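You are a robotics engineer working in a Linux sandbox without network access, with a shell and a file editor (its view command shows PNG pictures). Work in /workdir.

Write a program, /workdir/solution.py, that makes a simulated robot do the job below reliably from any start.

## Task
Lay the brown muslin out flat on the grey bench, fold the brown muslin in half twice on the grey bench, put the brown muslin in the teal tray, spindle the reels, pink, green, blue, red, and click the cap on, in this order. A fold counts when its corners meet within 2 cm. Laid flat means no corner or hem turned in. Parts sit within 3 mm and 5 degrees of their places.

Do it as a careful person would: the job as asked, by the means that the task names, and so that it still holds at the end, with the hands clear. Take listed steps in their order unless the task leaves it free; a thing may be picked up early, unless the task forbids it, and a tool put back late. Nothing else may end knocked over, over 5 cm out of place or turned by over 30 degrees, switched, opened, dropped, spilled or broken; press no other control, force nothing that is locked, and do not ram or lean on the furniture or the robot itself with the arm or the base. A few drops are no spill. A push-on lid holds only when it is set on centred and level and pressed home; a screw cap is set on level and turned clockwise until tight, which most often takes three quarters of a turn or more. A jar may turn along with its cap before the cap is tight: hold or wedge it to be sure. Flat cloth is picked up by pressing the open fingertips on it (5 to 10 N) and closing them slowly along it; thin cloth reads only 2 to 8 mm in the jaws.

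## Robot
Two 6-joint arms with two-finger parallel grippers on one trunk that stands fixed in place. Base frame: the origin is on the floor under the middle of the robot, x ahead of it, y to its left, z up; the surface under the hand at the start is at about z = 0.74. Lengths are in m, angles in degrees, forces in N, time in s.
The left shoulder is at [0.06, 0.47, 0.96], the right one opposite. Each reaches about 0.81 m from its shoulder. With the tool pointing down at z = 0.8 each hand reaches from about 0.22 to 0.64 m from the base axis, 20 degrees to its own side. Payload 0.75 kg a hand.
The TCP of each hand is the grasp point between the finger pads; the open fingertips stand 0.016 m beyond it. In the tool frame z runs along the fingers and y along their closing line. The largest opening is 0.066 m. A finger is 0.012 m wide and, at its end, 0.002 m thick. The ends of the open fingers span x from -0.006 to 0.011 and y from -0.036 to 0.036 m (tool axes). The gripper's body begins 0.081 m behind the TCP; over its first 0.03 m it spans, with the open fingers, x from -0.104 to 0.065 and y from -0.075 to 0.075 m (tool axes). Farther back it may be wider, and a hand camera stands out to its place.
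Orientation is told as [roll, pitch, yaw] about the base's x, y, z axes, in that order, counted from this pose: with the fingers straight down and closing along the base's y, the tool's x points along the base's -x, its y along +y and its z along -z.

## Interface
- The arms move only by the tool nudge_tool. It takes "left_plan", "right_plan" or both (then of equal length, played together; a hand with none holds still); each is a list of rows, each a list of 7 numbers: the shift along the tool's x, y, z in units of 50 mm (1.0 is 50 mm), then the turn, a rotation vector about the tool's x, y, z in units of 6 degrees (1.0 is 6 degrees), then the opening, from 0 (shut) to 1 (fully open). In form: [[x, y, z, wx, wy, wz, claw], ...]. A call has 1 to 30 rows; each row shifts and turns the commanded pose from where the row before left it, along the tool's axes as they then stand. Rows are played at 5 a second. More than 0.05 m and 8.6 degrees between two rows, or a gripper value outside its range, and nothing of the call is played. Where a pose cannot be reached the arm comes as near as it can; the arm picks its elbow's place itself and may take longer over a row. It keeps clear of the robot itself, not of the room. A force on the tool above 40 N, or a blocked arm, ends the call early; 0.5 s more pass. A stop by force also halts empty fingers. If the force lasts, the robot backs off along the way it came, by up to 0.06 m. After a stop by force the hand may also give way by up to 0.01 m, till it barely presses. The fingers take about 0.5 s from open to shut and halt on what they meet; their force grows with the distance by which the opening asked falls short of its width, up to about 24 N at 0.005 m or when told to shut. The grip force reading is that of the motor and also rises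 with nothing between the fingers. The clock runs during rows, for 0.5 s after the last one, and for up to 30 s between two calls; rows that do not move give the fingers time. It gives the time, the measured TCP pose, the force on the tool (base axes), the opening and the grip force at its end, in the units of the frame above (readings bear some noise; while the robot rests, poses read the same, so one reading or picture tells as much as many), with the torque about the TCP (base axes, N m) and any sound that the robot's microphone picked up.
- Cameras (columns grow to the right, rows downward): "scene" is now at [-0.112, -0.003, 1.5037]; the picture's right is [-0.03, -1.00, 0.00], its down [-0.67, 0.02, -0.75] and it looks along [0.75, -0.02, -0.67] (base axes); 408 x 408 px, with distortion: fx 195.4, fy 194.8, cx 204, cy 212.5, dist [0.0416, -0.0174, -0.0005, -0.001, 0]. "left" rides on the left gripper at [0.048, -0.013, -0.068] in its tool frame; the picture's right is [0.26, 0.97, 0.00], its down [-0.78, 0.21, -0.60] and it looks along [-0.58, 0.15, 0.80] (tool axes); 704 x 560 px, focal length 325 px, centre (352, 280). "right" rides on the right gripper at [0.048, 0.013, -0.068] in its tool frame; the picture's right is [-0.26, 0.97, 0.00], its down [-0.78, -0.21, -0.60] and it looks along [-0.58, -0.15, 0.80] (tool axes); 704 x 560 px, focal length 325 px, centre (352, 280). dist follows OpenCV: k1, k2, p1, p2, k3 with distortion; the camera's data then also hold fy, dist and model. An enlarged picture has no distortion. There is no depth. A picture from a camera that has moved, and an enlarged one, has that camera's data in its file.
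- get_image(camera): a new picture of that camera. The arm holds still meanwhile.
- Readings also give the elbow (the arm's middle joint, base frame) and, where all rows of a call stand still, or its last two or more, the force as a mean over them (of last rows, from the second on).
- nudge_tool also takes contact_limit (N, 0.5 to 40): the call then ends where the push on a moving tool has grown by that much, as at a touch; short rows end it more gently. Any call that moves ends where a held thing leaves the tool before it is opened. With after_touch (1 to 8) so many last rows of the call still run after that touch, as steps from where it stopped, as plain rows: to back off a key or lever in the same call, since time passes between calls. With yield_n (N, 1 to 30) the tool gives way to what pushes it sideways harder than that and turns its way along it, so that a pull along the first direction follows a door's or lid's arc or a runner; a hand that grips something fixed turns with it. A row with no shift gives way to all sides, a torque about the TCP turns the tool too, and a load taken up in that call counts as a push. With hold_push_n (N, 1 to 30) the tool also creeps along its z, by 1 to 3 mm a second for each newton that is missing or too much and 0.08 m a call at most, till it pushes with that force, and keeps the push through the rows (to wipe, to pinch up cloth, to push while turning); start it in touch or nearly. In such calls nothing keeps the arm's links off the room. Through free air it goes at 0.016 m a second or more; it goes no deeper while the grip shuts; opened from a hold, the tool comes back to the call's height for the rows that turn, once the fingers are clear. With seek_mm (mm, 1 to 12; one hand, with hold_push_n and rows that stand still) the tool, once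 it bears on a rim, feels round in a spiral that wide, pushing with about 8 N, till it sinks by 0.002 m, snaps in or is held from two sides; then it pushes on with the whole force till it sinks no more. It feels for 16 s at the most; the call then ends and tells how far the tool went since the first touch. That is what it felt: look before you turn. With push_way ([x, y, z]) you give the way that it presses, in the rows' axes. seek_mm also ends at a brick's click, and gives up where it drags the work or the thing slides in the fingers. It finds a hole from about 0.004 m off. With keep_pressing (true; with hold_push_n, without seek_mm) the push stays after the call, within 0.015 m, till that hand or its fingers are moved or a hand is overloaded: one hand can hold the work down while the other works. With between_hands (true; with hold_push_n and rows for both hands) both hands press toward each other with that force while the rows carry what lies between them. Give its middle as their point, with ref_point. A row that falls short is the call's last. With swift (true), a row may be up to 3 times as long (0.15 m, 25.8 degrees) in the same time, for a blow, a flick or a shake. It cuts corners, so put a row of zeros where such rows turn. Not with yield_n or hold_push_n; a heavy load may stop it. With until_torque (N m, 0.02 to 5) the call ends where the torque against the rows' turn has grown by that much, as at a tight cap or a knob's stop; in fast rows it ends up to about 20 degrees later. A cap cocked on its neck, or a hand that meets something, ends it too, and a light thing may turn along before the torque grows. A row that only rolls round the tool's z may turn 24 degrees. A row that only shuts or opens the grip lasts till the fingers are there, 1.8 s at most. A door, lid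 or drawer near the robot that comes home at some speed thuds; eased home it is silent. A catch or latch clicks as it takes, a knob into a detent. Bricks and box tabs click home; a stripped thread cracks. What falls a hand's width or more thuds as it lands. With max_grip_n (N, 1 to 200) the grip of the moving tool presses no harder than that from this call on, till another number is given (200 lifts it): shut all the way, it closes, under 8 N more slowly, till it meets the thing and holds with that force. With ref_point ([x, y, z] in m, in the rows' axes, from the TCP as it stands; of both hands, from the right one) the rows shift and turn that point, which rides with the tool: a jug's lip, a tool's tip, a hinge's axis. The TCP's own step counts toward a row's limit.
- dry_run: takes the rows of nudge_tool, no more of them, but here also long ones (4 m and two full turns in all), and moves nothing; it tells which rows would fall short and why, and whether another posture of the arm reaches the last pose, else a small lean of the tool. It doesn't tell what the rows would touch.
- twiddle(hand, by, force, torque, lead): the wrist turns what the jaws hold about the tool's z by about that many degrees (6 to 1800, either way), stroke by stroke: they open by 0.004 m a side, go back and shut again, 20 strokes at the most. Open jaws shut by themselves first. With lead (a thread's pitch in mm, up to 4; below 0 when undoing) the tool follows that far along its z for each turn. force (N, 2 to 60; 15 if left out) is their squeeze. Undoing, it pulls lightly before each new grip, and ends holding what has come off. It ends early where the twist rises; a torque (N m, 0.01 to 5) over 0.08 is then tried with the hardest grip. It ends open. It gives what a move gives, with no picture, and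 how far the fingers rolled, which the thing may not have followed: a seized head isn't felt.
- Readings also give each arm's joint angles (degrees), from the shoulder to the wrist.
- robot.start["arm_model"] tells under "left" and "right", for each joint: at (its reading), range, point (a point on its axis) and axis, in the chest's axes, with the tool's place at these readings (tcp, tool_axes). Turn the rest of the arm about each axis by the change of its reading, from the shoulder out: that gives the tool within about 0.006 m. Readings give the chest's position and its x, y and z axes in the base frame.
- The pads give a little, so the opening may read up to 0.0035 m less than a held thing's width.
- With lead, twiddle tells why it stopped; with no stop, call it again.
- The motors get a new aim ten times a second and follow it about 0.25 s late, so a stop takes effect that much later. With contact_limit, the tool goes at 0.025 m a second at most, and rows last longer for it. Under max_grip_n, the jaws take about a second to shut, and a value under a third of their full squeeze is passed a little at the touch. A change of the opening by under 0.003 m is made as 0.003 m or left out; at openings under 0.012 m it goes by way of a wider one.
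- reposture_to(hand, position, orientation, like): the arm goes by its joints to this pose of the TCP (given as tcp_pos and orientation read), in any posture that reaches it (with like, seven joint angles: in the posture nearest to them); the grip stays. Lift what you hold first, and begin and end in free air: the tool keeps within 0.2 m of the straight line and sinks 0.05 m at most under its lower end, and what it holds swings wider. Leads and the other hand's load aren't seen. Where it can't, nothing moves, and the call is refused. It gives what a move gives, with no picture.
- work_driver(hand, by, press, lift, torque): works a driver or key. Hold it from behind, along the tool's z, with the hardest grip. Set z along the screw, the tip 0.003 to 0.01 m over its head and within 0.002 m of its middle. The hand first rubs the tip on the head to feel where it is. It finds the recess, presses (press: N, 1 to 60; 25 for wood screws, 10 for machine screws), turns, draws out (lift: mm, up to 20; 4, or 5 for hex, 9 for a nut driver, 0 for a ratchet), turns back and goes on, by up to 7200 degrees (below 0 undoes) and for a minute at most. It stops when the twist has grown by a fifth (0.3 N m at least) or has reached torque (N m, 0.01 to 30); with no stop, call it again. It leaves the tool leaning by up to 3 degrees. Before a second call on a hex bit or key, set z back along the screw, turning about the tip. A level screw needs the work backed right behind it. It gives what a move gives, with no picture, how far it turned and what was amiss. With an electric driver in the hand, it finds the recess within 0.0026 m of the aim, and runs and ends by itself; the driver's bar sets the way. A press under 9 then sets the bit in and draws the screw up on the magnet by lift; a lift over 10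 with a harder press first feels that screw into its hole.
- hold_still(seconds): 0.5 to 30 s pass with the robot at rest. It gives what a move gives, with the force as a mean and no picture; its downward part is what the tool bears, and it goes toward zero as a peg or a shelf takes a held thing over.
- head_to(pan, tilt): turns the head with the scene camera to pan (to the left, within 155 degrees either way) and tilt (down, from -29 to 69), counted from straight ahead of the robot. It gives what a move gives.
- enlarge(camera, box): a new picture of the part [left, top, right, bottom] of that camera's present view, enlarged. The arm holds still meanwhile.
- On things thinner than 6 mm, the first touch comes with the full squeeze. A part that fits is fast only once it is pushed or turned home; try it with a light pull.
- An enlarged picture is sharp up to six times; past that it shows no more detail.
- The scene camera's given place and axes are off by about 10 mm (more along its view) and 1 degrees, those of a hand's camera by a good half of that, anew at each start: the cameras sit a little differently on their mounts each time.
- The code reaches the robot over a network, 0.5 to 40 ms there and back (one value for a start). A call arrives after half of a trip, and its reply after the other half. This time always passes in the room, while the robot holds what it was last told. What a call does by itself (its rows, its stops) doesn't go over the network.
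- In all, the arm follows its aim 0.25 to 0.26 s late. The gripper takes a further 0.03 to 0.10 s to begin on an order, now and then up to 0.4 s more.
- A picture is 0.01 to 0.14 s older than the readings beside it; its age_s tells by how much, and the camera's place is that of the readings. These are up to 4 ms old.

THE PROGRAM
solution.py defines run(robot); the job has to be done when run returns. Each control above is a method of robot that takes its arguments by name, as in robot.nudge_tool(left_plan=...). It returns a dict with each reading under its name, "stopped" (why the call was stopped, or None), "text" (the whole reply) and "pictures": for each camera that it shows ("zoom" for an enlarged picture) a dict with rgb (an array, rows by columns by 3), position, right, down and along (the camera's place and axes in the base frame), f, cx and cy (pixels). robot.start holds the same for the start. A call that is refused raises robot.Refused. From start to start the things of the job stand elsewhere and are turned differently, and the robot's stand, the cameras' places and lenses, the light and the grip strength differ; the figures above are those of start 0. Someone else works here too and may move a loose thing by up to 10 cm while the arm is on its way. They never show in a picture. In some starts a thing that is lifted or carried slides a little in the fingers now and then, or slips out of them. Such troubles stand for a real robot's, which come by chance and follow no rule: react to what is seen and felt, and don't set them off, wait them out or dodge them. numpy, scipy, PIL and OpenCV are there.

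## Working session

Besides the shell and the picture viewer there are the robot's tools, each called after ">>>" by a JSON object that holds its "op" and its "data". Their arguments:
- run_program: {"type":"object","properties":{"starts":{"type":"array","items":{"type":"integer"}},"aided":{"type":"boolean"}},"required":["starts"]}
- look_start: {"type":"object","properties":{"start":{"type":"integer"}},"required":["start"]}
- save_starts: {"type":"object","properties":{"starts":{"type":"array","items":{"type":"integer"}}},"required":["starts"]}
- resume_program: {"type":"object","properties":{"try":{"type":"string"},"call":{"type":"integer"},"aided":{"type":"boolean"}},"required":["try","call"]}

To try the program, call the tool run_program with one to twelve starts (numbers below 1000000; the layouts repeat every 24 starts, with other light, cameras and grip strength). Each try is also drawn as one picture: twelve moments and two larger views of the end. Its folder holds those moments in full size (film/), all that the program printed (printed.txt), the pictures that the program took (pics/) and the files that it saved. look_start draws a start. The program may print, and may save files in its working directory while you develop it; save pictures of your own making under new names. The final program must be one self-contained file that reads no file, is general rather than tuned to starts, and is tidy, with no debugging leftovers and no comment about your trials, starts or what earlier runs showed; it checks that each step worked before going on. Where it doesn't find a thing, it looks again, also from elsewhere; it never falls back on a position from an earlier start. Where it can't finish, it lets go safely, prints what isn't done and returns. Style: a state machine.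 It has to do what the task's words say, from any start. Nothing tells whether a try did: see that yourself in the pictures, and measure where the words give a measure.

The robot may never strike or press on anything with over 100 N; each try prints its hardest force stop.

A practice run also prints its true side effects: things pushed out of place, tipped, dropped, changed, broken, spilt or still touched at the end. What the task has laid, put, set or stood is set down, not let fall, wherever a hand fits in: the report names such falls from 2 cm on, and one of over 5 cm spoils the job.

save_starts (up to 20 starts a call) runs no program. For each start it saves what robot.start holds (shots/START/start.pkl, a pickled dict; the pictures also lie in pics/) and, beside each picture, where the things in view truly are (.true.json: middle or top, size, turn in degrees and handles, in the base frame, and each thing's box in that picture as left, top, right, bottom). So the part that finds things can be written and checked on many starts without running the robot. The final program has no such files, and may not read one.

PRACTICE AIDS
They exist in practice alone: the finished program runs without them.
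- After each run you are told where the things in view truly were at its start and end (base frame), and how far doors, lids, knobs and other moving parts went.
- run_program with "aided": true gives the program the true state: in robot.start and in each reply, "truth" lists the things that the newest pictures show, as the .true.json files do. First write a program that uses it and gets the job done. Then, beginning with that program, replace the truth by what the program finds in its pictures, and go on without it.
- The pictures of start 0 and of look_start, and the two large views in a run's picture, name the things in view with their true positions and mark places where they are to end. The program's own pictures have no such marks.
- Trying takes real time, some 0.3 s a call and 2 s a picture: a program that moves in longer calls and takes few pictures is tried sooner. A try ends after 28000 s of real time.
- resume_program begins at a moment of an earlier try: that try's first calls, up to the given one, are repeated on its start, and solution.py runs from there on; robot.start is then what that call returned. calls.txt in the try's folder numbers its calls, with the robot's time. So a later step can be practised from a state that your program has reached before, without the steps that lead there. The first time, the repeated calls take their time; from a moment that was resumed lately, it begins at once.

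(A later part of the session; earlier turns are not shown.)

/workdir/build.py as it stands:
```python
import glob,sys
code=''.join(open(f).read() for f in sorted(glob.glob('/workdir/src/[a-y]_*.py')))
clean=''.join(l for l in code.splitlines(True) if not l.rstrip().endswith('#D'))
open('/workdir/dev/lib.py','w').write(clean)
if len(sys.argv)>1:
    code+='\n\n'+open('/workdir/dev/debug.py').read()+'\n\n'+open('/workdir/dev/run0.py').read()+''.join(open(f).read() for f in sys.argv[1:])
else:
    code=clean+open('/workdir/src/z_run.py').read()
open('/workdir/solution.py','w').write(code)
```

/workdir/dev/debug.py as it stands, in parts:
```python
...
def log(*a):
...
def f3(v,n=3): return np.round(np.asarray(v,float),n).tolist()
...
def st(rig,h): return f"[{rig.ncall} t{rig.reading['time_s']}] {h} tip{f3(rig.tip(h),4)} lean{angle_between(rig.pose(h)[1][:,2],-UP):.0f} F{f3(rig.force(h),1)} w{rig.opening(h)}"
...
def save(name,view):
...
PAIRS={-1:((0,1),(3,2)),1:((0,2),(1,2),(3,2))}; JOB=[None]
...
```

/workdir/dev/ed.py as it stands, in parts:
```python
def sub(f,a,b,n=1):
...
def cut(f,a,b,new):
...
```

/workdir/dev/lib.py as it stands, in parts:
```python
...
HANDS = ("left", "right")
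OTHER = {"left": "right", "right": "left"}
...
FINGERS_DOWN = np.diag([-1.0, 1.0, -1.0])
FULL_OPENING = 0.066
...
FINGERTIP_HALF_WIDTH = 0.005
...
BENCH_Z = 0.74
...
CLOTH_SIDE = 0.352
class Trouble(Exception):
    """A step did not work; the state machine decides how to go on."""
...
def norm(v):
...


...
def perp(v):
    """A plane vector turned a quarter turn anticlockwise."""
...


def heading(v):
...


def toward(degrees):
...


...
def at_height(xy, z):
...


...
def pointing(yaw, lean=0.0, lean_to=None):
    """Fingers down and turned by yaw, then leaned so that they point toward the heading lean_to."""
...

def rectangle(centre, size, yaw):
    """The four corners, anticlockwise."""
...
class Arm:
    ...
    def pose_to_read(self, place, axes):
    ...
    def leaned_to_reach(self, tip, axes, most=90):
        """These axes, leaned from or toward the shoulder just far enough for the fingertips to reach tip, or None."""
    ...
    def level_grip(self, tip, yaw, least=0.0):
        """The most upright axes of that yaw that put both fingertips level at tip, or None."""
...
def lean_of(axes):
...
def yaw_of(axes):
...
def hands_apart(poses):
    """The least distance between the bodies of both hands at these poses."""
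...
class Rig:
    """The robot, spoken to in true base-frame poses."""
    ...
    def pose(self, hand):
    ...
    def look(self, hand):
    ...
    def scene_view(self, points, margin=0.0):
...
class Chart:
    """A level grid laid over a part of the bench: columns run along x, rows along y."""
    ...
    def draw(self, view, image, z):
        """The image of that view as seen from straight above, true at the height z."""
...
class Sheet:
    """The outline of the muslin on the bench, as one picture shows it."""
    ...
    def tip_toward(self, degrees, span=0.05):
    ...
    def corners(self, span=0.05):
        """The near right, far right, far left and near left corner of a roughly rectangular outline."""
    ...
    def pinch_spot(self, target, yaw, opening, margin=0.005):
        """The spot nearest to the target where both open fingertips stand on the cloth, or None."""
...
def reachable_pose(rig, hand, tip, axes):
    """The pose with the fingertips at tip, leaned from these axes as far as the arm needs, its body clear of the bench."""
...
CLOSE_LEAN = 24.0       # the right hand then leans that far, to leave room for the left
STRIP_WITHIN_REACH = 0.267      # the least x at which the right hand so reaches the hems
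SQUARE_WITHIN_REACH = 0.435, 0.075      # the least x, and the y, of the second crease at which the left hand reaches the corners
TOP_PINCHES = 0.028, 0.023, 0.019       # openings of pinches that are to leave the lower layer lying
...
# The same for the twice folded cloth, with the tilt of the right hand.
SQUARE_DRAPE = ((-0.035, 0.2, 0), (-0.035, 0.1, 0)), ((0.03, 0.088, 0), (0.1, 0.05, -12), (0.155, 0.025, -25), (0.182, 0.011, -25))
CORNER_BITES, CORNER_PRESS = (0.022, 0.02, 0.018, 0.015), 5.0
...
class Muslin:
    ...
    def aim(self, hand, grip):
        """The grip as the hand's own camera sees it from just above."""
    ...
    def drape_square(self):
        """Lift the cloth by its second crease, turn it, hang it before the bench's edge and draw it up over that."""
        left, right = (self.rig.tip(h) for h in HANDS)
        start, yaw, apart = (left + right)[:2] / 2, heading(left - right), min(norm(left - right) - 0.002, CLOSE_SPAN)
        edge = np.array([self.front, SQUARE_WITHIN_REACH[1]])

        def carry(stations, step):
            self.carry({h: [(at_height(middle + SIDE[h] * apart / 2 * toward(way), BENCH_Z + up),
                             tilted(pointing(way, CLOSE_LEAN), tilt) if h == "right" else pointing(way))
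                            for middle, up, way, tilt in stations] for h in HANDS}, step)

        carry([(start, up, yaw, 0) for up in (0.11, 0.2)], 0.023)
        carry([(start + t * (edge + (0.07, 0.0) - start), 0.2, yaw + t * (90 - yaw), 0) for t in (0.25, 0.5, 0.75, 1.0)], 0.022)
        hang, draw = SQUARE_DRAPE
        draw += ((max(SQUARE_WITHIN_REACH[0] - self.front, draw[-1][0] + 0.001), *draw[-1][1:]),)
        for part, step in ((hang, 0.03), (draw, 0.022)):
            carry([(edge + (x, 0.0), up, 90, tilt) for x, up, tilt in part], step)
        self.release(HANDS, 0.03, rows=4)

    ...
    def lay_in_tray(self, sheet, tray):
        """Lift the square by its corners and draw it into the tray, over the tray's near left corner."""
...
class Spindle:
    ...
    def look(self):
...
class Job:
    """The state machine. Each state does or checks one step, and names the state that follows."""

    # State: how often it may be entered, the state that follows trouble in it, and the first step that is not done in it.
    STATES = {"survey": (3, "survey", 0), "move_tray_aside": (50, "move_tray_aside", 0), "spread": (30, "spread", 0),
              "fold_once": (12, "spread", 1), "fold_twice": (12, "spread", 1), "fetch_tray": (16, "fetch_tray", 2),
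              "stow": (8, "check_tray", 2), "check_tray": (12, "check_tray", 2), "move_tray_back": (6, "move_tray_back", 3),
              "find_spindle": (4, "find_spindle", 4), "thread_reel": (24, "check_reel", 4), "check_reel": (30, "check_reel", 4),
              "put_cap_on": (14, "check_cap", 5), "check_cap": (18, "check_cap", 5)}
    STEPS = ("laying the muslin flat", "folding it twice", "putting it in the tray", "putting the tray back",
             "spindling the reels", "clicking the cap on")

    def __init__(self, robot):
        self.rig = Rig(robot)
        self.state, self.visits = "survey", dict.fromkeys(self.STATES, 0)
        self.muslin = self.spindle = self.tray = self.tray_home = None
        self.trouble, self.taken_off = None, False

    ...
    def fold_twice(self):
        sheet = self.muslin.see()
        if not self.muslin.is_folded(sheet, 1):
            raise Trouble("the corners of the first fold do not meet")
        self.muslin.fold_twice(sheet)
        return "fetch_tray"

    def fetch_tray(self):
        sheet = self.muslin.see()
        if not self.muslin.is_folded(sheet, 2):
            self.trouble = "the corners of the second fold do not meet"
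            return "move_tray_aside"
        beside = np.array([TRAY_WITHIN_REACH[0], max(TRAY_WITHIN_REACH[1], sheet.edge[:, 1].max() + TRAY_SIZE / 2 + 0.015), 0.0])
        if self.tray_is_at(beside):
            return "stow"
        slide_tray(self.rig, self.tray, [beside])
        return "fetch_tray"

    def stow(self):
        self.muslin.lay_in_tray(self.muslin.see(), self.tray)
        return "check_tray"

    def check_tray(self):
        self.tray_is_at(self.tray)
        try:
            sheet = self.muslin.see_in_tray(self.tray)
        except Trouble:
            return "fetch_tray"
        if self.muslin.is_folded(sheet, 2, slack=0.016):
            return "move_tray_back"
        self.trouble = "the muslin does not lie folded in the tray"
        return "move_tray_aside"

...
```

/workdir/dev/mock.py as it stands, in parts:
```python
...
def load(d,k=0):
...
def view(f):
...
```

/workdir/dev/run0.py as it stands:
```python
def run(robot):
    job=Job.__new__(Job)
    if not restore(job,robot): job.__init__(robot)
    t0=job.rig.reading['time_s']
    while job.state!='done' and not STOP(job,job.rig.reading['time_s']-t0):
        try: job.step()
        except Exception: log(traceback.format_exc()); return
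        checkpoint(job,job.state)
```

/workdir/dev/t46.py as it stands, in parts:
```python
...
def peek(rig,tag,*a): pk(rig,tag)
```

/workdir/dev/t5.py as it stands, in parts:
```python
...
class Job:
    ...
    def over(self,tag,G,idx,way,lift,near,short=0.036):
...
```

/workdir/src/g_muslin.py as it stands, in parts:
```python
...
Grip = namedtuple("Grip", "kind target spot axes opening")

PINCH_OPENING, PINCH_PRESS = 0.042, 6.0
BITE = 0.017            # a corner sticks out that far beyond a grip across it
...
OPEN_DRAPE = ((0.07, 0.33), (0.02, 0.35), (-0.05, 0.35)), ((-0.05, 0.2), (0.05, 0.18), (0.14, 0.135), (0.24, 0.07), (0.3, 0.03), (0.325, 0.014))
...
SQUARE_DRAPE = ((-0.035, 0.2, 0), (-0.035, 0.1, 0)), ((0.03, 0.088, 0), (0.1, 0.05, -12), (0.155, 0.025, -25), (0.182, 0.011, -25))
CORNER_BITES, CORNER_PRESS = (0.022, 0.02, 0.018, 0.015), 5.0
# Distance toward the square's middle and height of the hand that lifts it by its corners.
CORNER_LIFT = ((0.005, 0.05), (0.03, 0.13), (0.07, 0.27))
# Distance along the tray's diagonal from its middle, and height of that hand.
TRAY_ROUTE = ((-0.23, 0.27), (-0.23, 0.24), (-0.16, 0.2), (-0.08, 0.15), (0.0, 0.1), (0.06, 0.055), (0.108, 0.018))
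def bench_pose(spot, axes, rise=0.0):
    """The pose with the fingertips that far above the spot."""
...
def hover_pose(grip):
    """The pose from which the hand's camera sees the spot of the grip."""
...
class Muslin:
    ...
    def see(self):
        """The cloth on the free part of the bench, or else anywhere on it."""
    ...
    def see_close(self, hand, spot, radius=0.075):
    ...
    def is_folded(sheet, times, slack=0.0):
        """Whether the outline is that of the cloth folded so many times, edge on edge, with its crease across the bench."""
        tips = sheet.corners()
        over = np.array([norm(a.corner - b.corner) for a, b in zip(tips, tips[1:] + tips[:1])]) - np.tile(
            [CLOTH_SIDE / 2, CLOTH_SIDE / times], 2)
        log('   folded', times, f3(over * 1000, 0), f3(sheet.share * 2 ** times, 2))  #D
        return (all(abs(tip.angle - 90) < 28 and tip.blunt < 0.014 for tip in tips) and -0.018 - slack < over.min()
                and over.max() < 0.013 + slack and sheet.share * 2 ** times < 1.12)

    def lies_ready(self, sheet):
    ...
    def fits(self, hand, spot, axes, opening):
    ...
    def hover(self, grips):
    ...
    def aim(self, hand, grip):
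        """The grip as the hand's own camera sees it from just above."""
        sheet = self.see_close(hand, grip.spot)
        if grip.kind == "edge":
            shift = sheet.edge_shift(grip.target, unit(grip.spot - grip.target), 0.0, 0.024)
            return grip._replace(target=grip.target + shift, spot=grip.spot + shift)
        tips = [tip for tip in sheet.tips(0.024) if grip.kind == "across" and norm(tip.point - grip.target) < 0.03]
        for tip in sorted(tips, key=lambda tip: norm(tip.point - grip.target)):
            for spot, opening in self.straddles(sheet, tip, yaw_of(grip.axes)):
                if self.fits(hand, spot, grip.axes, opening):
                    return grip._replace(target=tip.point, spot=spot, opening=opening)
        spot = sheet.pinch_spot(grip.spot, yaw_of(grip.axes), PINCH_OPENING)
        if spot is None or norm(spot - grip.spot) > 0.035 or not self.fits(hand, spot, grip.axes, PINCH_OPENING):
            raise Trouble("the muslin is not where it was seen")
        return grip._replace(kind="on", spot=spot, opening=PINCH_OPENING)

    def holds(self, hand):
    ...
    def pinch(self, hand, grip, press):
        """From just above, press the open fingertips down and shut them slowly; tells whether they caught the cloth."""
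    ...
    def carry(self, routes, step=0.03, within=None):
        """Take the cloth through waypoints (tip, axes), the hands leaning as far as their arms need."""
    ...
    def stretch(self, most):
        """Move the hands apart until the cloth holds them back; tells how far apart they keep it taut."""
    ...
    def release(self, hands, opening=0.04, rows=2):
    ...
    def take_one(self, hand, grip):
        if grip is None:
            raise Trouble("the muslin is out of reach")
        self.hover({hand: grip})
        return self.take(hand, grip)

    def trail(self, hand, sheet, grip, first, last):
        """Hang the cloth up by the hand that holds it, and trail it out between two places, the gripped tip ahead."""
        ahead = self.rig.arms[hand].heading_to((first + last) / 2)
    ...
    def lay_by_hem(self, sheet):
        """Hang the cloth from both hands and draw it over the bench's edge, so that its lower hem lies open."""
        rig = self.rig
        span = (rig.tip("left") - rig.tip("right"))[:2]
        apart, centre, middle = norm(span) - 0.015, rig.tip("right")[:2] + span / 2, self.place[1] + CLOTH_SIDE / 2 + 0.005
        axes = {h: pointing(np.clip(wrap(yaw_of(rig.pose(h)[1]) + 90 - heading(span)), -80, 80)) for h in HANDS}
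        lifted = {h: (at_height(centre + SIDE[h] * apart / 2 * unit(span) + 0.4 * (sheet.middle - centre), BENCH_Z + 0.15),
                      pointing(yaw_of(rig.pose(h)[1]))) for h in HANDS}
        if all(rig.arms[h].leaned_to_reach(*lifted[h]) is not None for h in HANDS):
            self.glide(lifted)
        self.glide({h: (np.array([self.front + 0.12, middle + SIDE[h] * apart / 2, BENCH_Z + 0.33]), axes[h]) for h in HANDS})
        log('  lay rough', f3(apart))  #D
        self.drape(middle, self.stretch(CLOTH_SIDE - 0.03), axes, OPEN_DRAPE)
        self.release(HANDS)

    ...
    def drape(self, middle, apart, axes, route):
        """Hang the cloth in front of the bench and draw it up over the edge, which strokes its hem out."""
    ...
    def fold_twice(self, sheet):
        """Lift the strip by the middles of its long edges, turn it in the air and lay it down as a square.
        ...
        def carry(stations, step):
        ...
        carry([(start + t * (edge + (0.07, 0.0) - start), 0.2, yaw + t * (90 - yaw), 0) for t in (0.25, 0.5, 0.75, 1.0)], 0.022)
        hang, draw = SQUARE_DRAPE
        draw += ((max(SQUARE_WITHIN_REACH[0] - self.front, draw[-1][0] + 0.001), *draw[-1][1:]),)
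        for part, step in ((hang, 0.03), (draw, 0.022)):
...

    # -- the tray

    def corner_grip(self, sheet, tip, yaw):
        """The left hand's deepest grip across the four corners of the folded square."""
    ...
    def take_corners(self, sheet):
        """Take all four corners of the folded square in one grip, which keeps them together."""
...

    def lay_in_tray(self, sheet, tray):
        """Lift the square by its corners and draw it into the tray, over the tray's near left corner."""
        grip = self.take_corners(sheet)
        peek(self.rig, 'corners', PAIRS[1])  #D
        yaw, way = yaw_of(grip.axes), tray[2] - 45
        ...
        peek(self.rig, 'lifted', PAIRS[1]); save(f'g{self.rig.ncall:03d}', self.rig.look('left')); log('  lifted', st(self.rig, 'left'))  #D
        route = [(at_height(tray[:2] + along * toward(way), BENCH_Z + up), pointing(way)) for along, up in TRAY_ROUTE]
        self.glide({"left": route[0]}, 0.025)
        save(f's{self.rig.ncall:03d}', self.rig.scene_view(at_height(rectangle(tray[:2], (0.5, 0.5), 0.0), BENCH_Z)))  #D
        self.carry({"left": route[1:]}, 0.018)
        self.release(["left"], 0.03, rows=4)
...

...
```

```bash
cd /workdir; export OMP_NUM_THREADS=1; grep -B14 "cannot reach" runs/172_start45/log.txt runs/172_start24/log.txt | cut -c1-230; grep -n -B6 -m3 "muslin is not where" runs/172_start33/log.txt | cut -c1-230; grep -n -B4 -m1 "muslin is not where" runs/172_start27/log.txt runs/172_start47/log.txt | cut -c1-230; cat > /tmp/sm3.py <<'E'
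exec(open('/workdir/dev/mock.py').read())
R='/workdir/runs/'
for run in ('172_start24','172_start45','172_start47'):
    job=load(R+run,3); m=job.muslin; rig=m.rig
    for y in (0.0,0.03,0.06):
        print(run,y,[(yaw,(lambda a:None if a is None else round(lean_of(a)))(rig.arms['right'].leaned_to_reach(np.array([m.front+0.325,y,0.754]),pointing(yaw)))) for yaw in range(-80,81,20)])
    print(run,'left',[(yaw,(lambda a:None if a is None else round(lean_of(a)))(rig.arms['left'].leaned_to_reach(np.array([m.front+0.325,0.27,0.754]),pointing(yaw)))) for yaw in range(-80,81,20)])
E
python /tmp/sm3.py
```

```text
runs/172_start45/log.txt-== checkpoint 119 spread 183.9
runs/172_start45/log.txt-s120 share 0.67 (0.402,-0.059 a90 c1.1 b4.8) (0.605,-0.054 a113 c4.6 b1.9) (0.626,0.296 a97 c0.7 b2.0) (0.357,0.242 a118 c4.7 b4.2)
runs/172_start45/log.txt-     true [[0.566, 0.294, 0.741], [0.522, -0.019, 0.751], [0.396, -0.019, 0.742], [0.358, 0.227, 0.761]] open 0.65 top 0.768
runs/172_start45/log.txt-  hem [0.61, -0.051] [0.626, 0.294] [2.7, 4.5]
runs/172_start45/log.txt-  hem [0.632, -0.022] [0.626, 0.294] [2.7, 4.9]
runs/172_start45/log.txt-  hem [0.626, 0.294] [0.356, 0.233] [2.8, None]
runs/172_start45/log.txt-  hem [0.356, 0.233] [0.406, -0.057] [2.6, 2.7]
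runs/172_start45/log.txt-  pressed on [0.413, 0.226] yaw 10 [127 t192.7] left tip[0.4144, 0.2247, 0.7447] lean0 F[2.5, -2.6, 8.2] w0.0416
runs/172_start45/log.txt-  shut [129 t197.6] left tip[0.414, 0.2251, 0.7634] lean0 F[0.2, -1.3, -3.1] w0.0018
runs/172_start45/log.txt-  pressed on [0.454, -0.013] yaw 10 [136 t202.8] right tip[0.4537, -0.011, 0.7447] lean6 F[2.4, 1.7, 9.7] w0.0416
runs/172_start45/log.txt-  shut [138 t207.0] right tip[0.4487, -0.005, 0.7642] lean6 F[0.8, 2.4, -1.7] w0.003
runs/172_start45/log.txt-  lay rough 0.214
runs/172_start45/log.txt-   stretch 0.23 0.012 12.2
runs/172_start45/log.txt-   stretch 0.234 0.003 19.1
runs/172_start45/log.txt:TROUBLE spread the right hand cannot reach [0.6  0.03 0.75]
--
runs/172_start24/log.txt-   HANDS 0.001
runs/172_start24/log.txt-   STOP 474 stopped in row 5 (left hand): the force on the tool passed its limit at 40 N (the readings are from after the stop) (hand on the other arm); the comma
runs/172_start24/log.txt-  pressed edge [0.467, -0.0] yaw -27 [475 t767.6] left tip[0.4586, -0.0049, 0.7448] lean12 F[-2.6, 2.2, 1.6] w0.042
runs/172_start24/log.txt-   HANDS 0.002
runs/172_start24/log.txt-  shut [477 t773.3] left tip[0.4684, -0.0016, 0.7492] lean12 F[4.9, -6.4, -1.8] w0.0018
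runs/172_start24/log.txt-   HANDS 0.002
runs/172_start24/log.txt-   HANDS 0.002
runs/172_start24/log.txt-  lay rough 0.129
runs/172_start24/log.txt-   HANDS 0.014
runs/172_start24/log.txt-   stretch 0.152 0.019 11.3
runs/172_start24/log.txt-   stretch 0.173 0.021 10.9
runs/172_start24/log.txt-   stretch 0.181 0.008 17.1
runs/172_start24/log.txt-   stretch 0.184 0.003 23.4
runs/172_start24/log.txt-   HANDS 0.009
runs/172_start24/log.txt:TROUBLE spread the right hand cannot reach [0.6  0.05 0.75]
125-s308 share 0.28 (0.293,-0.032 a344 c6.6 b16.6) (0.261,-0.053 a92 c7.1 b5.6) (0.398,0.251 a18 c4.9 b32.3) (0.282,0.319 a78 c4.9 b0.0)
126-     true [[0.2, -0.049, 0.716], [0.198, 0.296, 0.722], [0.363, 0.191, 0.76], [0.215, -0.062, 0.737]] open 0.38 top 0.779
127-TROUBLE spread the muslin has not opened out
128-== checkpoint 313 spread 523.4
129-s314 share 0.26 (0.377,-0.067 a91 c5.4 b11.8) (0.440,-0.047 a137 c4.6 b0.0) (0.450,0.313 a72 c1.1 b5.2) (0.387,0.279 a130 c3.8 b0.0)
130-     true [[0.371, -0.029, 0.751], [0.383, 0.285, 0.746], [0.385, 0.194, 0.746], [0.395, -0.067, 0.742]] open 0.22 top 0.781
131:TROUBLE spread the muslin is not where it was seen
132-== checkpoint 318 spread 535.5
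133-s319 share 0.26 (0.377,-0.068 a88 c5.4 b13.3) (0.440,-0.046 a137 c4.0 b0.0) (0.450,0.312 a73 c1.0 b4.8) (0.387,0.279 a130 c3.3 b0.0)
134-     true [[0.371, -0.029, 0.751], [0.383, 0.285, 0.746], [0.385, 0.194, 0.746], [0.395, -0.067, 0.742]] open 0.22 top 0.781
135:TROUBLE spread the muslin is not where it was seen
136-== checkpoint 323 spread 547.5
137-s324 share 0.26 (0.377,-0.067 a92 c5.4 b12.2) (0.440,-0.046 a139 c3.5 b0.0) (0.450,0.312 a73 c1.0 b5.0) (0.387,0.279 a129 c3.7 b0.0)
138-     true [[0.371, -0.029, 0.751], [0.383, 0.285, 0.746], [0.385, 0.194, 0.746], [0.395, -0.067, 0.742]] open 0.22 top 0.781
139:TROUBLE spread the muslin is not where it was seen
runs/172_start27/log.txt-2-== checkpoint 45 move_tray_aside 67.3
runs/172_start27/log.txt-3-  tray [0.432, 0.306, -11.513] true [0.437, 0.307, 0.755]
runs/172_start27/log.txt-4-s047 share 0.21 (0.510,-0.004 a103 c7.9 b11.6) (0.640,0.055 a112 c2.6 b3.4) (0.572,0.235 a110 c3.4 b0.0) (0.656,0.401 a176 c10.3 b181.2)
runs/172_start27/log.txt-5-     true [[0.496, 0.088, 0.741], [0.506, 0.001, 0.745], [0.502, 0.145, 0.789], [0.527, 0.239, 0.746]] open 0.19 top 0.81
runs/172_start27/log.txt:6:TROUBLE move_tray_aside the muslin is not where it was seen
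--
runs/172_start47/log.txt-2-== checkpoint 45 move_tray_aside 66.5
runs/172_start47/log.txt-3-  tray [0.419, 0.282, -6.398] true [0.423, 0.284, 0.755]
runs/172_start47/log.txt-4-s047 share 0.19 (0.464,0.020 a119 c3.5 b0.0) (0.580,0.025 a93 c3.7 b6.1) (0.566,0.218 a117 c3.7 b0.0) (0.511,0.225 a114 c0.9 b2.4)
runs/172_start47/log.txt-5-     true [[0.464, 0.085, 0.744], [0.52, 0.004, 0.752], [0.483, 0.153, 0.796], [0.511, 0.227, 0.746]] open 0.17 top 0.816
runs/172_start47/log.txt:6:TROUBLE move_tray_aside the muslin is not where it was seen
172_start24 0.0 [(-80, 39), (-60, 39), (-40, 39), (-20, 39), (0, 39), (20, 42), (40, 42), (60, 42), (80, 39)]
172_start24 0.03 [(-80, 51), (-60, 51), (-40, 51), (-20, 51), (0, 51), (20, 51), (40, None), (60, 51), (80, 51)]
172_start24 0.06 [(-80, None), (-60, None), (-40, None), (-20, None), (0, None), (20, None), (40, None), (60, None), (80, None)]
172_start24 left [(-80, 0), (-60, 0), (-40, 0), (-20, 0), (0, 0), (20, 0), (40, 0), (60, 0), (80, 0)]
172_start45 0.0 [(-80, 39), (-60, 42), (-40, 42), (-20, 42), (0, 42), (20, 42), (40, 42), (60, 42), (80, 42)]
172_start45 0.03 [(-80, None), (-60, None), (-40, None), (-20, None), (0, None), (20, None), (40, None), (60, None), (80, None)]
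172_start45 0.06 [(-80, None), (-60, None), (-40, None), (-20, None), (0, None), (20, None), (40, None), (60, None), (80, None)]
172_start45 left [(-80, 0), (-60, 0), (-40, 0), (-20, 0), (0, 0), (20, 0), (40, 0), (60, 0), (80, 0)]
172_start47 0.0 [(-80, 27), (-60, 27), (-40, 27), (-20, 27), (0, 27), (20, 27), (40, 27), (60, 27), (80, 27)]
172_start47 0.03 [(-80, 33), (-60, 33), (-40, 33), (-20, 33), (0, 33), (20, 33), (40, 33), (60, 33), (80, 33)]
172_start47 0.06 [(-80, 42), (-60, 42), (-40, 42), (-20, 42), (0, 42), (20, 45), (40, 45), (60, 45), (80, 45)]
172_start47 left [(-80, 0), (-60, 0), (-40, 0), (-20, 0), (0, 0), (20, 0), (40, 0), (60, 0), (80, 0)]
```

```bash
cd /workdir; export OMP_NUM_THREADS=1; cp -r src /tmp/src_174; cat dev/ed.py; cat > /tmp/e1.py <<'E'
exec(open('/workdir/dev/ed.py').read())
sub(G,"""CORNER_BITES, CORNER_PRESS = (0.022, 0.02, 0.018, 0.015), 5.0
# Distance toward the square's middle and height of the hand that lifts it by its corners.
CORNER_LIFT = ((0.005, 0.05), (0.03, 0.13), (0.07, 0.27))
""","""CORNER_BITES, FAN_BITE = (0.02, 0.017, 0.014, 0.011), 0.018     # how far the square's corners stick out beyond a grip across them
CORNER_PRESS = 5.0
NEAT_CORNER = 0.0018    # the hems are no more crooked than that where the four corners lie on each other
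# Distance toward the square's middle and height of the hand that lifts it by its corners, and that lets its layers fall into line.
CORNER_LIFT = ((0.005, 0.05), (0.03, 0.13), (0.07, 0.27))
CORNER_RAISE = ((0.008, 0.05), (0.04, 0.125), (0.085, 0.175), (0.04, 0.125), (0.005, 0.055), (-0.006, 0.01))
""")
sub(G,"""        return (all(abs(tip.angle - 90) < 28 and tip.blunt < 0.014 for tip in tips) and -0.018 - slack < over.min()
                and over.max() < 0.013 + slack and sheet.share * 2 ** times < 1.12)
""","""        return (all(50 < tip.angle < 118 and tip.blunt < 0.014 for tip in tips) and -0.018 - slack < over.min()
                and over.max() < 0.013 + slack and sheet.share * 2 ** times < 1.12)

    @staticmethod
    def is_fanned(sheet):
        \"\"\"Whether the cloth lies folded twice, but with its layers fanned out at the corners.\"\"\"
        tips = sheet.corners()
        return (sheet.share < 0.29 and (tips[0].crooked > NEAT_CORNER or tips[0].angle > 105)
                and all(abs(norm(a.corner - b.corner) - CLOTH_SIDE / 2) < 0.03 for a, b in zip(tips, tips[1:] + tips[:1])))
""")
cut(G,"    # -- the tray\n","    def lay_in_tray","""    def corner_grip(self, sheet, yaw):
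        \"\"\"The left hand's deepest grip across the four corners of the folded square.

        Where they are fanned out too widely for that, one finger stands on the lower layers that stick out.\"\"\"
        inward, tip = -toward(yaw), sheet.tip_toward(yaw).point
        depth, aside = (sheet.edge - tip) @ inward, (sheet.edge - tip) @ perp(inward)
        bands = {bite: aside[depth < bite + FINGERTIP_HALF_WIDTH] for bite in (*CORNER_BITES, FAN_BITE)}
        bite = next((bite for bite in CORNER_BITES if np.ptp(bands[bite]) < FULL_OPENING - 0.006), FAN_BITE)
        spot = tip + bite * inward + (bands[bite].min() + min(np.ptp(bands[bite]), FULL_OPENING - 0.006) / 2) * perp(inward)
        axes = self.rig.arms["left"].level_grip(at_height(spot, BENCH_Z), yaw)
        log('  bite', bite, f3(np.ptp(bands[bite])), f3(spot))  #D
        if axes is None or not self.fits("left", spot, axes, FULL_OPENING):
            raise Trouble("the corners of the muslin are out of reach")
        return Grip("across", tip, spot, axes, FULL_OPENING)

    def lift_by_corners(self, sheet, route):
        \"\"\"Take all four corners of the folded square in one grip, which brings and keeps them together.\"\"\"
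        yaw = heading(sheet.middle - sheet.corners()[2].corner)
        grip = self.corner_grip(sheet, yaw)
        self.hover({"left": grip})
        for _ in range(3):
            grip = self.corner_grip(self.see_close("left", grip.spot), yaw)
            if self.pinch("left", grip, CORNER_PRESS):
                peek(self.rig, 'corners', PAIRS[1])  #D
                self.carry({"left": [(at_height(grip.spot - back * toward(yaw), BENCH_Z + up), grip.axes) for back, up in route]}, 0.02)
                peek(self.rig, 'lifted', PAIRS[1]); save(f'g{self.rig.ncall:03d}', self.rig.look('left')); log('  lifted', st(self.rig, 'left'))  #D
                return
        raise Trouble("the fingers did not catch the corners")

    def neaten(self, sheet):
        self.lift_by_corners(sheet, CORNER_RAISE)
        self.release(["left"], 0.03, rows=4)
        peek(self.rig, 'neat', PAIRS[1])  #D

    # -- the tray

""")
cut(G,"        grip = self.take_corners(sheet)\n","        route = [(at_height(tray[:2] + along","""        self.lift_by_corners(sheet, CORNER_LIFT)
        way = tray[2] - 45
""")
sub(G,"""        save(f's{self.rig.ncall:03d}', self.rig.scene_view(at_height(rectangle(tray[:2], (0.5, 0.5), 0.0), BENCH_Z)))  #D
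""","")
sub(G,"""        spot = sheet.pinch_spot(grip.spot, yaw_of(grip.axes), PINCH_OPENING)
        if spot is None or norm(spot - grip.spot) > 0.035 or not self.fits(hand, spot, grip.axes, PINCH_OPENING):
            raise Trouble("the muslin is not where it was seen")
        return grip._replace(kind="on", spot=spot, opening=PINCH_OPENING)
""","""        for opening in (PINCH_OPENING, NARROW_PINCH):
            spot = sheet.pinch_spot(grip.spot, yaw_of(grip.axes), opening)
            if spot is not None and norm(spot - grip.spot) < 0.035 and self.fits(hand, spot, grip.axes, opening):
                return grip._replace(kind="on", spot=spot, opening=opening)
        raise Trouble("the muslin is not where it was seen")
""")
sub(G,"PINCH_OPENING, PINCH_PRESS = 0.042, 6.0","PINCH_OPENING, NARROW_PINCH, PINCH_PRESS = 0.042, 0.026, 6.0")
sub(G,"""            raise Trouble("the muslin is out of reach")
        self.hover({hand: grip})
""","""            raise Trouble("the muslin is out of reach")
        other = self.rig.pose(OTHER[hand])
        if min(hands_apart({hand: pose, OTHER[hand]: other}) for pose in (hover_pose(grip), bench_pose(grip.spot, grip.axes))) < 0.025:
            raise Trouble("the other hand is in the way")
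        self.hover({hand: grip})
""")
sub(G,"""        self.drape(middle, self.stretch(CLOTH_SIDE - 0.03), axes, OPEN_DRAPE)
""","""        apart, (hang, draw) = self.stretch(CLOTH_SIDE - 0.03), OPEN_DRAPE
        reach = 1 - 1.3 * max(CLOTH_SIDE - 0.05 - apart, 0.0)       # the farther left the right hand is, the less far ahead it gets
        self.drape(middle, apart, axes, (hang, [(reach * x, up) for x, up in draw]))
""")
sub(Y,'''"fold_twice": (12, "spread", 1), "fetch_tray": (16, "fetch_tray", 2),
              "stow": (8, "check_tray", 2), "check_tray": (12, "check_tray", 2), "move_tray_back": (6, "move_tray_back", 3),
''','''"fold_twice": (12, "spread", 1), "neaten": (12, "move_tray_aside", 1),
              "fetch_tray": (30, "fetch_tray", 2), "stow": (12, "check_tray", 2), "check_tray": (16, "check_tray", 2),
              "move_tray_back": (6, "move_tray_back", 3),
''')
sub(Y,'''        self.muslin.fold_twice(sheet)
        return "fetch_tray"
''','''        self.muslin.fold_twice(sheet)
        self.stow_tries = 0
        return "neaten"

    def neaten(self):
        sheet = self.muslin.see()
        if self.muslin.is_fanned(sheet):
            self.muslin.neaten(sheet)
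        return "fetch_tray"
''')
sub(Y,'''        if not self.muslin.is_folded(sheet, 2):
            self.trouble = "the corners of the second fold do not meet"
''','''        if not self.muslin.is_folded(sheet, 2) or self.stow_tries == 3:
            self.trouble = "the muslin does not lie folded twice, ready for the tray"
''')
sub(Y,'''    def stow(self):
''','''    def stow(self):
        self.stow_tries += 1
''')
sub(Y,"self.trouble, self.taken_off = None, False","self.trouble, self.taken_off, self.stow_tries = None, False, 0")
sub(Y,"slack=0.016","slack=0.008")
E
python /tmp/e1.py; cat > dev/t66.py <<'E'
def STOP(job,t): return t>600 or job.state=='move_tray_back'
E
python build.py dev/t66.py; python dev/names.py; git diff --stat 2>/dev/null | tail -1; sed -n '/def corner_grip/,$p' src/g_muslin.py
```

```text
def sub(f,a,b,n=1):
    s=open(f).read(); assert s.count(a)>=1,(f,a); assert n==0 or s.count(a)==n,(f,a,s.count(a)); open(f,'w').write(s.replace(a,b))
def cut(f,a,b,new):
    s=open(f).read(); i=s.index(a); j=s.index(b,i) if b else len(s); open(f,'w').write(s[:i]+new+s[j:])
A,B,C,D,E,F,G,H,Y=['/workdir/src/'+x+'.py' for x in 'a_geometry b_rig c_vision d_calibration e_handling f_parts g_muslin h_spindle y_job'.split()]
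UNUSED _copy
UNUSED persistent_id
UNUSED persistent_load
UNUSED reducer_override
    def corner_grip(self, sheet, yaw):
        """The left hand's deepest grip across the four corners of the folded square.

        Where they are fanned out too widely for that, one finger stands on the lower layers that stick out."""
        inward, tip = -toward(yaw), sheet.tip_toward(yaw).point
        depth, aside = (sheet.edge - tip) @ inward, (sheet.edge - tip) @ perp(inward)
        bands = {bite: aside[depth < bite + FINGERTIP_HALF_WIDTH] for bite in (*CORNER_BITES, FAN_BITE)}
        bite = next((bite for bite in CORNER_BITES if np.ptp(bands[bite]) < FULL_OPENING - 0.006), FAN_BITE)
        spot = tip + bite * inward + (bands[bite].min() + min(np.ptp(bands[bite]), FULL_OPENING - 0.006) / 2) * perp(inward)
        axes = self.rig.arms["left"].level_grip(at_height(spot, BENCH_Z), yaw)
        log('  bite', bite, f3(np.ptp(bands[bite])), f3(spot))  #D
        if axes is None or not self.fits("left", spot, axes, FULL_OPENING):
            raise Trouble("the corners of the muslin are out of reach")
        return Grip("across", tip, spot, axes, FULL_OPENING)

    def lift_by_corners(self, sheet, route):
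        """Take all four corners of the folded square in one grip, which brings and keeps them together."""
        yaw = heading(sheet.middle - sheet.corners()[2].corner)
        grip = self.corner_grip(sheet, yaw)
        self.hover({"left": grip})
        for _ in range(3):
            grip = self.corner_grip(self.see_close("left", grip.spot), yaw)
            if self.pinch("left", grip, CORNER_PRESS):
                peek(self.rig, 'corners', PAIRS[1])  #D
                self.carry({"left": [(at_height(grip.spot - back * toward(yaw), BENCH_Z + up), grip.axes) for back, up in route]}, 0.02)
                peek(self.rig, 'lifted', PAIRS[1]); save(f'g{self.rig.ncall:03d}', self.rig.look('left')); log('  lifted', st(self.rig, 'left'))  #D
                return
        raise Trouble("the fingers did not catch the corners")

    def neaten(self, sheet):
        self.lift_by_corners(sheet, CORNER_RAISE)
        self.release(["left"], 0.03, rows=4)
        peek(self.rig, 'neat', PAIRS[1])  #D

    # -- the tray

    def lay_in_tray(self, sheet, tray):
        """Lift the square by its corners and draw it into the tray, over the tray's near left corner."""
        self.lift_by_corners(sheet, CORNER_LIFT)
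        way = tray[2] - 45
        route = [(at_height(tray[:2] + along * toward(way), BENCH_Z + up), pointing(way)) for along, up in TRAY_ROUTE]
        self.glide({"left": route[0]}, 0.025)
        self.carry({"left": route[1:]}, 0.018)
        self.release(["left"], 0.03, rows=4)
        peek(self.rig, 'laid', PAIRS[1])  #D

    def take_off(self, sheet, tray):
        """Lift the cloth off the tray."""
        posts = self.posts
        self.posts = posts + [(*point, 0.006, BENCH_Z + TRAY_HEIGHT) for point in
                              polygon_edges(rectangle(tray[:2], np.full(2, TRAY_SIZE - 0.005), tray[2]), 0.0, 22, 0.0)[0][:, :2]]
        try:
            self.fetch(sheet)
        finally:
            self.posts = posts
```

```bash
cd /workdir; export OMP_NUM_THREADS=1; cat > /tmp/sm.py <<'E'
__name__='x'
exec(open('/workdir/dev/sq.py').read())
Rig.scene_view=lambda s,*a:None
job=load(R+'174_start12',1); m=job.muslin; m.rig.robot.width={'left':0.002,'right':0.003}; m.rig.jaws={h:0.03 for h in HANDS}
sh=Sheet(view(R+'174_start12/s381.pkl'),Chart((m.front - 0.002, -0.45), (0.95, m.right + 0.75), 0.0015),np.array([m.front+0.1,0.05]),0.004)
Rig.look=lambda s,h:view(R+'174_start12/h398.pkl')
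print(m.is_fanned(sh)); t=m.rig.reading['time_s']; m.neaten(sh); print(m.rig.reading['time_s']-t); m.lay_in_tray(sh,np.array([0.45,0.31,0.]))
jobA=load(R+'172_start28',3)
for d,f,c in CASES:
    A_=int(d.split('start')[1])%24 in (0,1,4,6,7,10,11,13,14,15,17,21); mm=jobA.muslin if A_ else m
    sh=Sheet(view(d+'/'+f+'.pkl'),Chart((mm.front-0.002, -0.45), (0.95, 0.7), 0.0015),np.array([0.38,0.05]),0.004)
    shift=np.array([0 if A_ or '174' in d else 0.025,0.06-sh.middle[1]]); sh.edge=sh.edge+shift; sh.middle=sh.middle+shift
    yaw=heading(sh.middle - sh.corners()[2].corner)
    print(d.split('/')[-1],'A' if A_ else 'B',mm.is_fanned(sh),mm.is_folded(sh,2),round(yaw),end=' ')
    try: g=mm.corner_grip(sh,yaw); print('      beyond',f3((c[:,:2]+shift-g.spot)@toward(yaw)*1000,0),'aside',f3((c[:,:2]+shift-g.spot)@perp(toward(yaw))*1000,0))
    except Trouble as e: print('     ',e)
E
python /tmp/sm.py 2>&1 | grep -v "   folded" | cut -c1-200
```

```text
True
  bite 0.014 0.059 [0.304, -0.015]
  bite 0.014 0.06 [0.304, -0.018]
  pressed across [0.304, -0.018] yaw -130 [388 t604.9] left tip[0.3004, -0.0112, 0.7262] lean2 F[2.3, 1.4, 0.4] w0.066
  shut [390 t607.5] left tip[0.3065, -0.023, 0.7679] lean1 F[2.3, 1.4, 0.4] w0.002
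  lifted [391 t611.5] left tip[0.2991, -0.0248, 0.7444] lean0 F[2.3, 1.4, 0.4] w0.002
21.0
  bite 0.014 0.059 [0.304, -0.015]
  bite 0.014 0.06 [0.304, -0.018]
  pressed across [0.304, -0.018] yaw -130 [402 t625.7] left tip[0.3, -0.0096, 0.724] lean2 F[2.3, 1.4, 0.4] w0.066
  shut [404 t628.3] left tip[0.3062, -0.0218, 0.7656] lean1 F[2.3, 1.4, 0.4] w0.002
  lifted [405 t631.1] left tip[0.3492, 0.0343, 1.0027] lean1 F[2.3, 1.4, 0.4] w0.002
172_start24 A True True -136   bite 0.011 0.055 [0.297, -0.014]
      the corners of the muslin are out of reach
172_start26 B False True -132   bite 0.02 0.057 [0.296, -0.021]
      beyond [23.0, 18.0, 16.0, 16.0] aside [8.0, 2.0, -3.0, 5.0]
172_start27 B False True -133   bite 0.02 0.055 [0.294, -0.014]
      beyond [23.0, 20.0, 23.0, 11.0] aside [3.0, -2.0, -0.0, 7.0]
172_start28 A True False -136   bite 0.018 0.076 [0.317, -0.015]
      beyond [7.0, 13.0, 20.0, 12.0] aside [-35.0, 11.0, 7.0, 13.0]
172_start28 A False True -133   bite 0.017 0.056 [0.324, -0.017]
      beyond [18.0, 16.0, 20.0, 18.0] aside [6.0, 10.0, 6.0, 2.0]
172_start29 B False True -133   bite 0.02 0.057 [0.293, -0.015]
      beyond [22.0, 18.0, 21.0, 20.0] aside [2.0, 0.0, 5.0, 1.0]
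172_start32 B False True -134   bite 0.02 0.052 [0.286, -0.015]
      beyond [23.0, 14.0, 18.0, 15.0] aside [3.0, -0.0, 4.0, 5.0]
172_start33 B True False -138   bite 0.018 0.09 [0.287, -0.019]
      beyond [17.0, 15.0, 17.0, 7.0] aside [-34.0, -12.0, 13.0, 5.0]
172_start45 A True False -134   bite 0.017 0.057 [0.307, -0.014]
      the corners of the muslin are out of reach
172_start47 B False True -131   bite 0.02 0.057 [0.291, -0.017]
      beyond [21.0, 19.0, 22.0, 16.0] aside [7.0, 5.0, 0.0, 0.0]
173_start12 B False False -153   bite 0.014 0.051 [0.259, 0.023]
      the corners of the muslin are out of reach
174_start12 B True True -130   bite 0.014 0.059 [0.304, -0.022]
      beyond [16.0, 5.0, 13.0, 16.0] aside [-7.0, -12.0, 13.0, -8.0]
155_start7 A False True -137   bite 0.02 0.059 [0.305, -0.009]
      the corners of the muslin are out of reach
155_start20 B False False -136   bite 0.018 0.106 [0.3, -0.027]
      beyond [16.0, 10.0, 17.0, 18.0] aside [-53.0, -34.0, 18.0, -8.0]
155_start19 B True True -137   bite 0.017 0.055 [0.277, -0.017]
      beyond [13.0, 10.0, 20.0, 14.0] aside [-4.0, -8.0, -2.0, 14.0]
155_start10 A False True -137   bite 0.02 0.058 [0.307, -0.01]
      the corners of the muslin are out of reach
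148_start12 B False False -144   bite 0.018 0.082 [0.286, -0.031]
      the corners of the muslin are out of reach
145_start9 B True True -132   bite 0.02 0.058 [0.294, -0.02]
      beyond [22.0, 11.0, 14.0, 15.0] aside [1.0, 16.0, -0.0, -6.0]
145_start8 B False False -142   bite 0.014 0.057 [0.275, -0.033]
      the corners of the muslin are out of reach
145_start17 A False True -133   bite 0.02 0.058 [0.31, -0.015]
      beyond [20.0, 23.0, 21.0, 20.0] aside [4.0, 1.0, -0.0, 4.0]
145_start14 A False True -133   bite 0.02 0.06 [0.319, -0.015]
      beyond [24.0, 19.0, 19.0, 17.0] aside [1.0, 0.0, 4.0, 12.0]
145_start12 B False True -134   bite 0.02 0.057 [0.286, -0.015]
      beyond [24.0, 19.0, 17.0, 18.0] aside [3.0, 2.0, 1.0, 9.0]
145_start1 A False True -133   bite 0.02 0.059 [0.315, -0.016]
      beyond [21.0, 18.0, 21.0, 18.0] aside [4.0, 10.0, -0.0, -1.0]
145_start0 A False True -132   bite 0.02 0.057 [0.316, -0.014]
      beyond [23.0, 19.0, 19.0, 21.0] aside [3.0, 0.0, 1.0, 6.0]
```

```bash
cd /workdir; export OMP_NUM_THREADS=1; cat > /tmp/e1.py <<'E'
exec(open('/workdir/dev/ed.py').read())
sub(G,"SQUARE_WITHIN_REACH = 0.435, 0.075 ","SQUARE_WITHIN_REACH = 0.438, 0.068 ")
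sub(G,"(0.155, 0.025, -25), (0.182, 0.011, -25))","(0.155, 0.025, -25), (0.182, 0.012, -25))")
sub(G,"""        draw += ((max(SQUARE_WITHIN_REACH[0] - self.front, draw[-1][0] + 0.001), *draw[-1][1:]),)
""","""        draw += ((max(SQUARE_WITHIN_REACH[0] - self.front, draw[-1][0] + 0.014), *draw[-1][1:]),)
""")
E
python /tmp/e1.py; python build.py dev/t66.py; cat > /tmp/sm3.py <<'E'
exec(open('/workdir/dev/mock.py').read())
R='/workdir/runs/'
Rig.look=lambda s,h:None
for run in sorted(glob.glob(R+'172_start*')):
    job=load(run,2); m=job.muslin; rig=m.rig; rig.robot.width={'left':0.002,'right':0.003}; rig.jaws={h:0.0 for h in HANDS}
    y=m.right+0.16
    rig.robot.r.update({}); 
    for h,x,ax in (('left',0.49,pointing(0)),('right',0.34,pointing(0,CLOSE_LEAN))):
        p=reachable_pose(rig,h,np.array([x,y,0.75]),ax); rp=rig.arms[h].pose_to_read(*p)
        rig.robot.r[h+'_tcp_pos']=rp[0]; rig.robot.r[h+'_orientation']=Rotation.from_matrix(rp[1]@FINGERS_DOWN.T).as_euler('xyz',degrees=True); rig.aim[h]=rp; rig.robot.r[h+'_opening']=0.002
    rig.reading.update(rig.robot.r)
    m.release=lambda *a,**k:print(run[-7:],f3(m.front),[(f3(rig.tip(h)),round(lean_of(rig.pose(h)[1]))) for h in HANDS], [(yy,(lambda a:None if a is None else round(lean_of(a)))(rig.arms['left'].level_grip(np.array([rig.tip('left')[0]-0.14,yy,0.74]),-133))) for yy in (-0.06,-0.045,-0.03)])
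    m.drape_square()
E
python /tmp/sm3.py | grep -v lifted
```

```text
start24 0.279 [([0.474, 0.143, 0.746], 1), ([0.476, -0.006, 0.75], 39)] [(-0.06, 9), (-0.045, 0), (-0.03, 0)]
start26 0.233 [([0.438, 0.141, 0.75], 0), ([0.437, -0.008, 0.743], 36)] [(-0.06, 0), (-0.045, 0), (-0.03, 0)]
start27 0.234 [([0.438, 0.144, 0.746], 1), ([0.437, -0.008, 0.744], 35)] [(-0.06, 0), (-0.045, 0), (-0.03, 0)]
start28 0.283 [([0.481, 0.142, 0.751], 0), ([0.479, -0.007, 0.745], 38)] [(-0.06, 12), (-0.045, 0), (-0.03, 0)]
start29 0.234 [([0.438, 0.145, 0.743], 1), ([0.439, -0.007, 0.752], 36)] [(-0.06, 0), (-0.045, 0), (-0.03, 0)]
start32 0.231 [([0.439, 0.142, 0.75], 0), ([0.438, -0.007, 0.745], 36)] [(-0.06, 0), (-0.045, 0), (-0.03, 0)]
start33 0.233 [([0.438, 0.143, 0.747], 1), ([0.436, -0.008, 0.744], 36)] [(-0.06, 0), (-0.045, 0), (-0.03, 0)]
start35 0.29 [([0.486, 0.143, 0.747], 1), ([0.486, -0.007, 0.745], 39)] [(-0.06, 12), (-0.045, 0), (-0.03, 0)]
start39 0.287 [([0.483, 0.142, 0.749], 0), ([0.485, -0.005, 0.75], 40)] [(-0.06, 18), (-0.045, 3), (-0.03, 0)]
start45 0.278 [([0.474, 0.143, 0.746], 1), ([0.475, -0.007, 0.746], 38)] [(-0.06, 9), (-0.045, 0), (-0.03, 0)]
start46 0.231 [([0.439, 0.145, 0.746], 1), ([0.438, -0.007, 0.745], 36)] [(-0.06, 0), (-0.045, 0), (-0.03, 0)]
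start47 0.229 [([0.437, 0.145, 0.744], 1), ([0.439, -0.006, 0.746], 36)] [(-0.06, 0), (-0.045, 0), (-0.03, 0)]
```

```bash
cd /workdir; export OMP_NUM_THREADS=1; cat > dev/t66.py <<'E'
def STOP(job,t): return t>670 or job.state=='move_tray_back' or (t>540 and job.state in ('spread','move_tray_aside','fold_once'))
E
python build.py dev/t66.py; python dev/names.py; python -c "compile(open('solution.py').read(),'s','exec')"; cp -r src /tmp/src_175
```

```text
UNUSED _copy
UNUSED persistent_id
UNUSED persistent_load
UNUSED reducer_override
```

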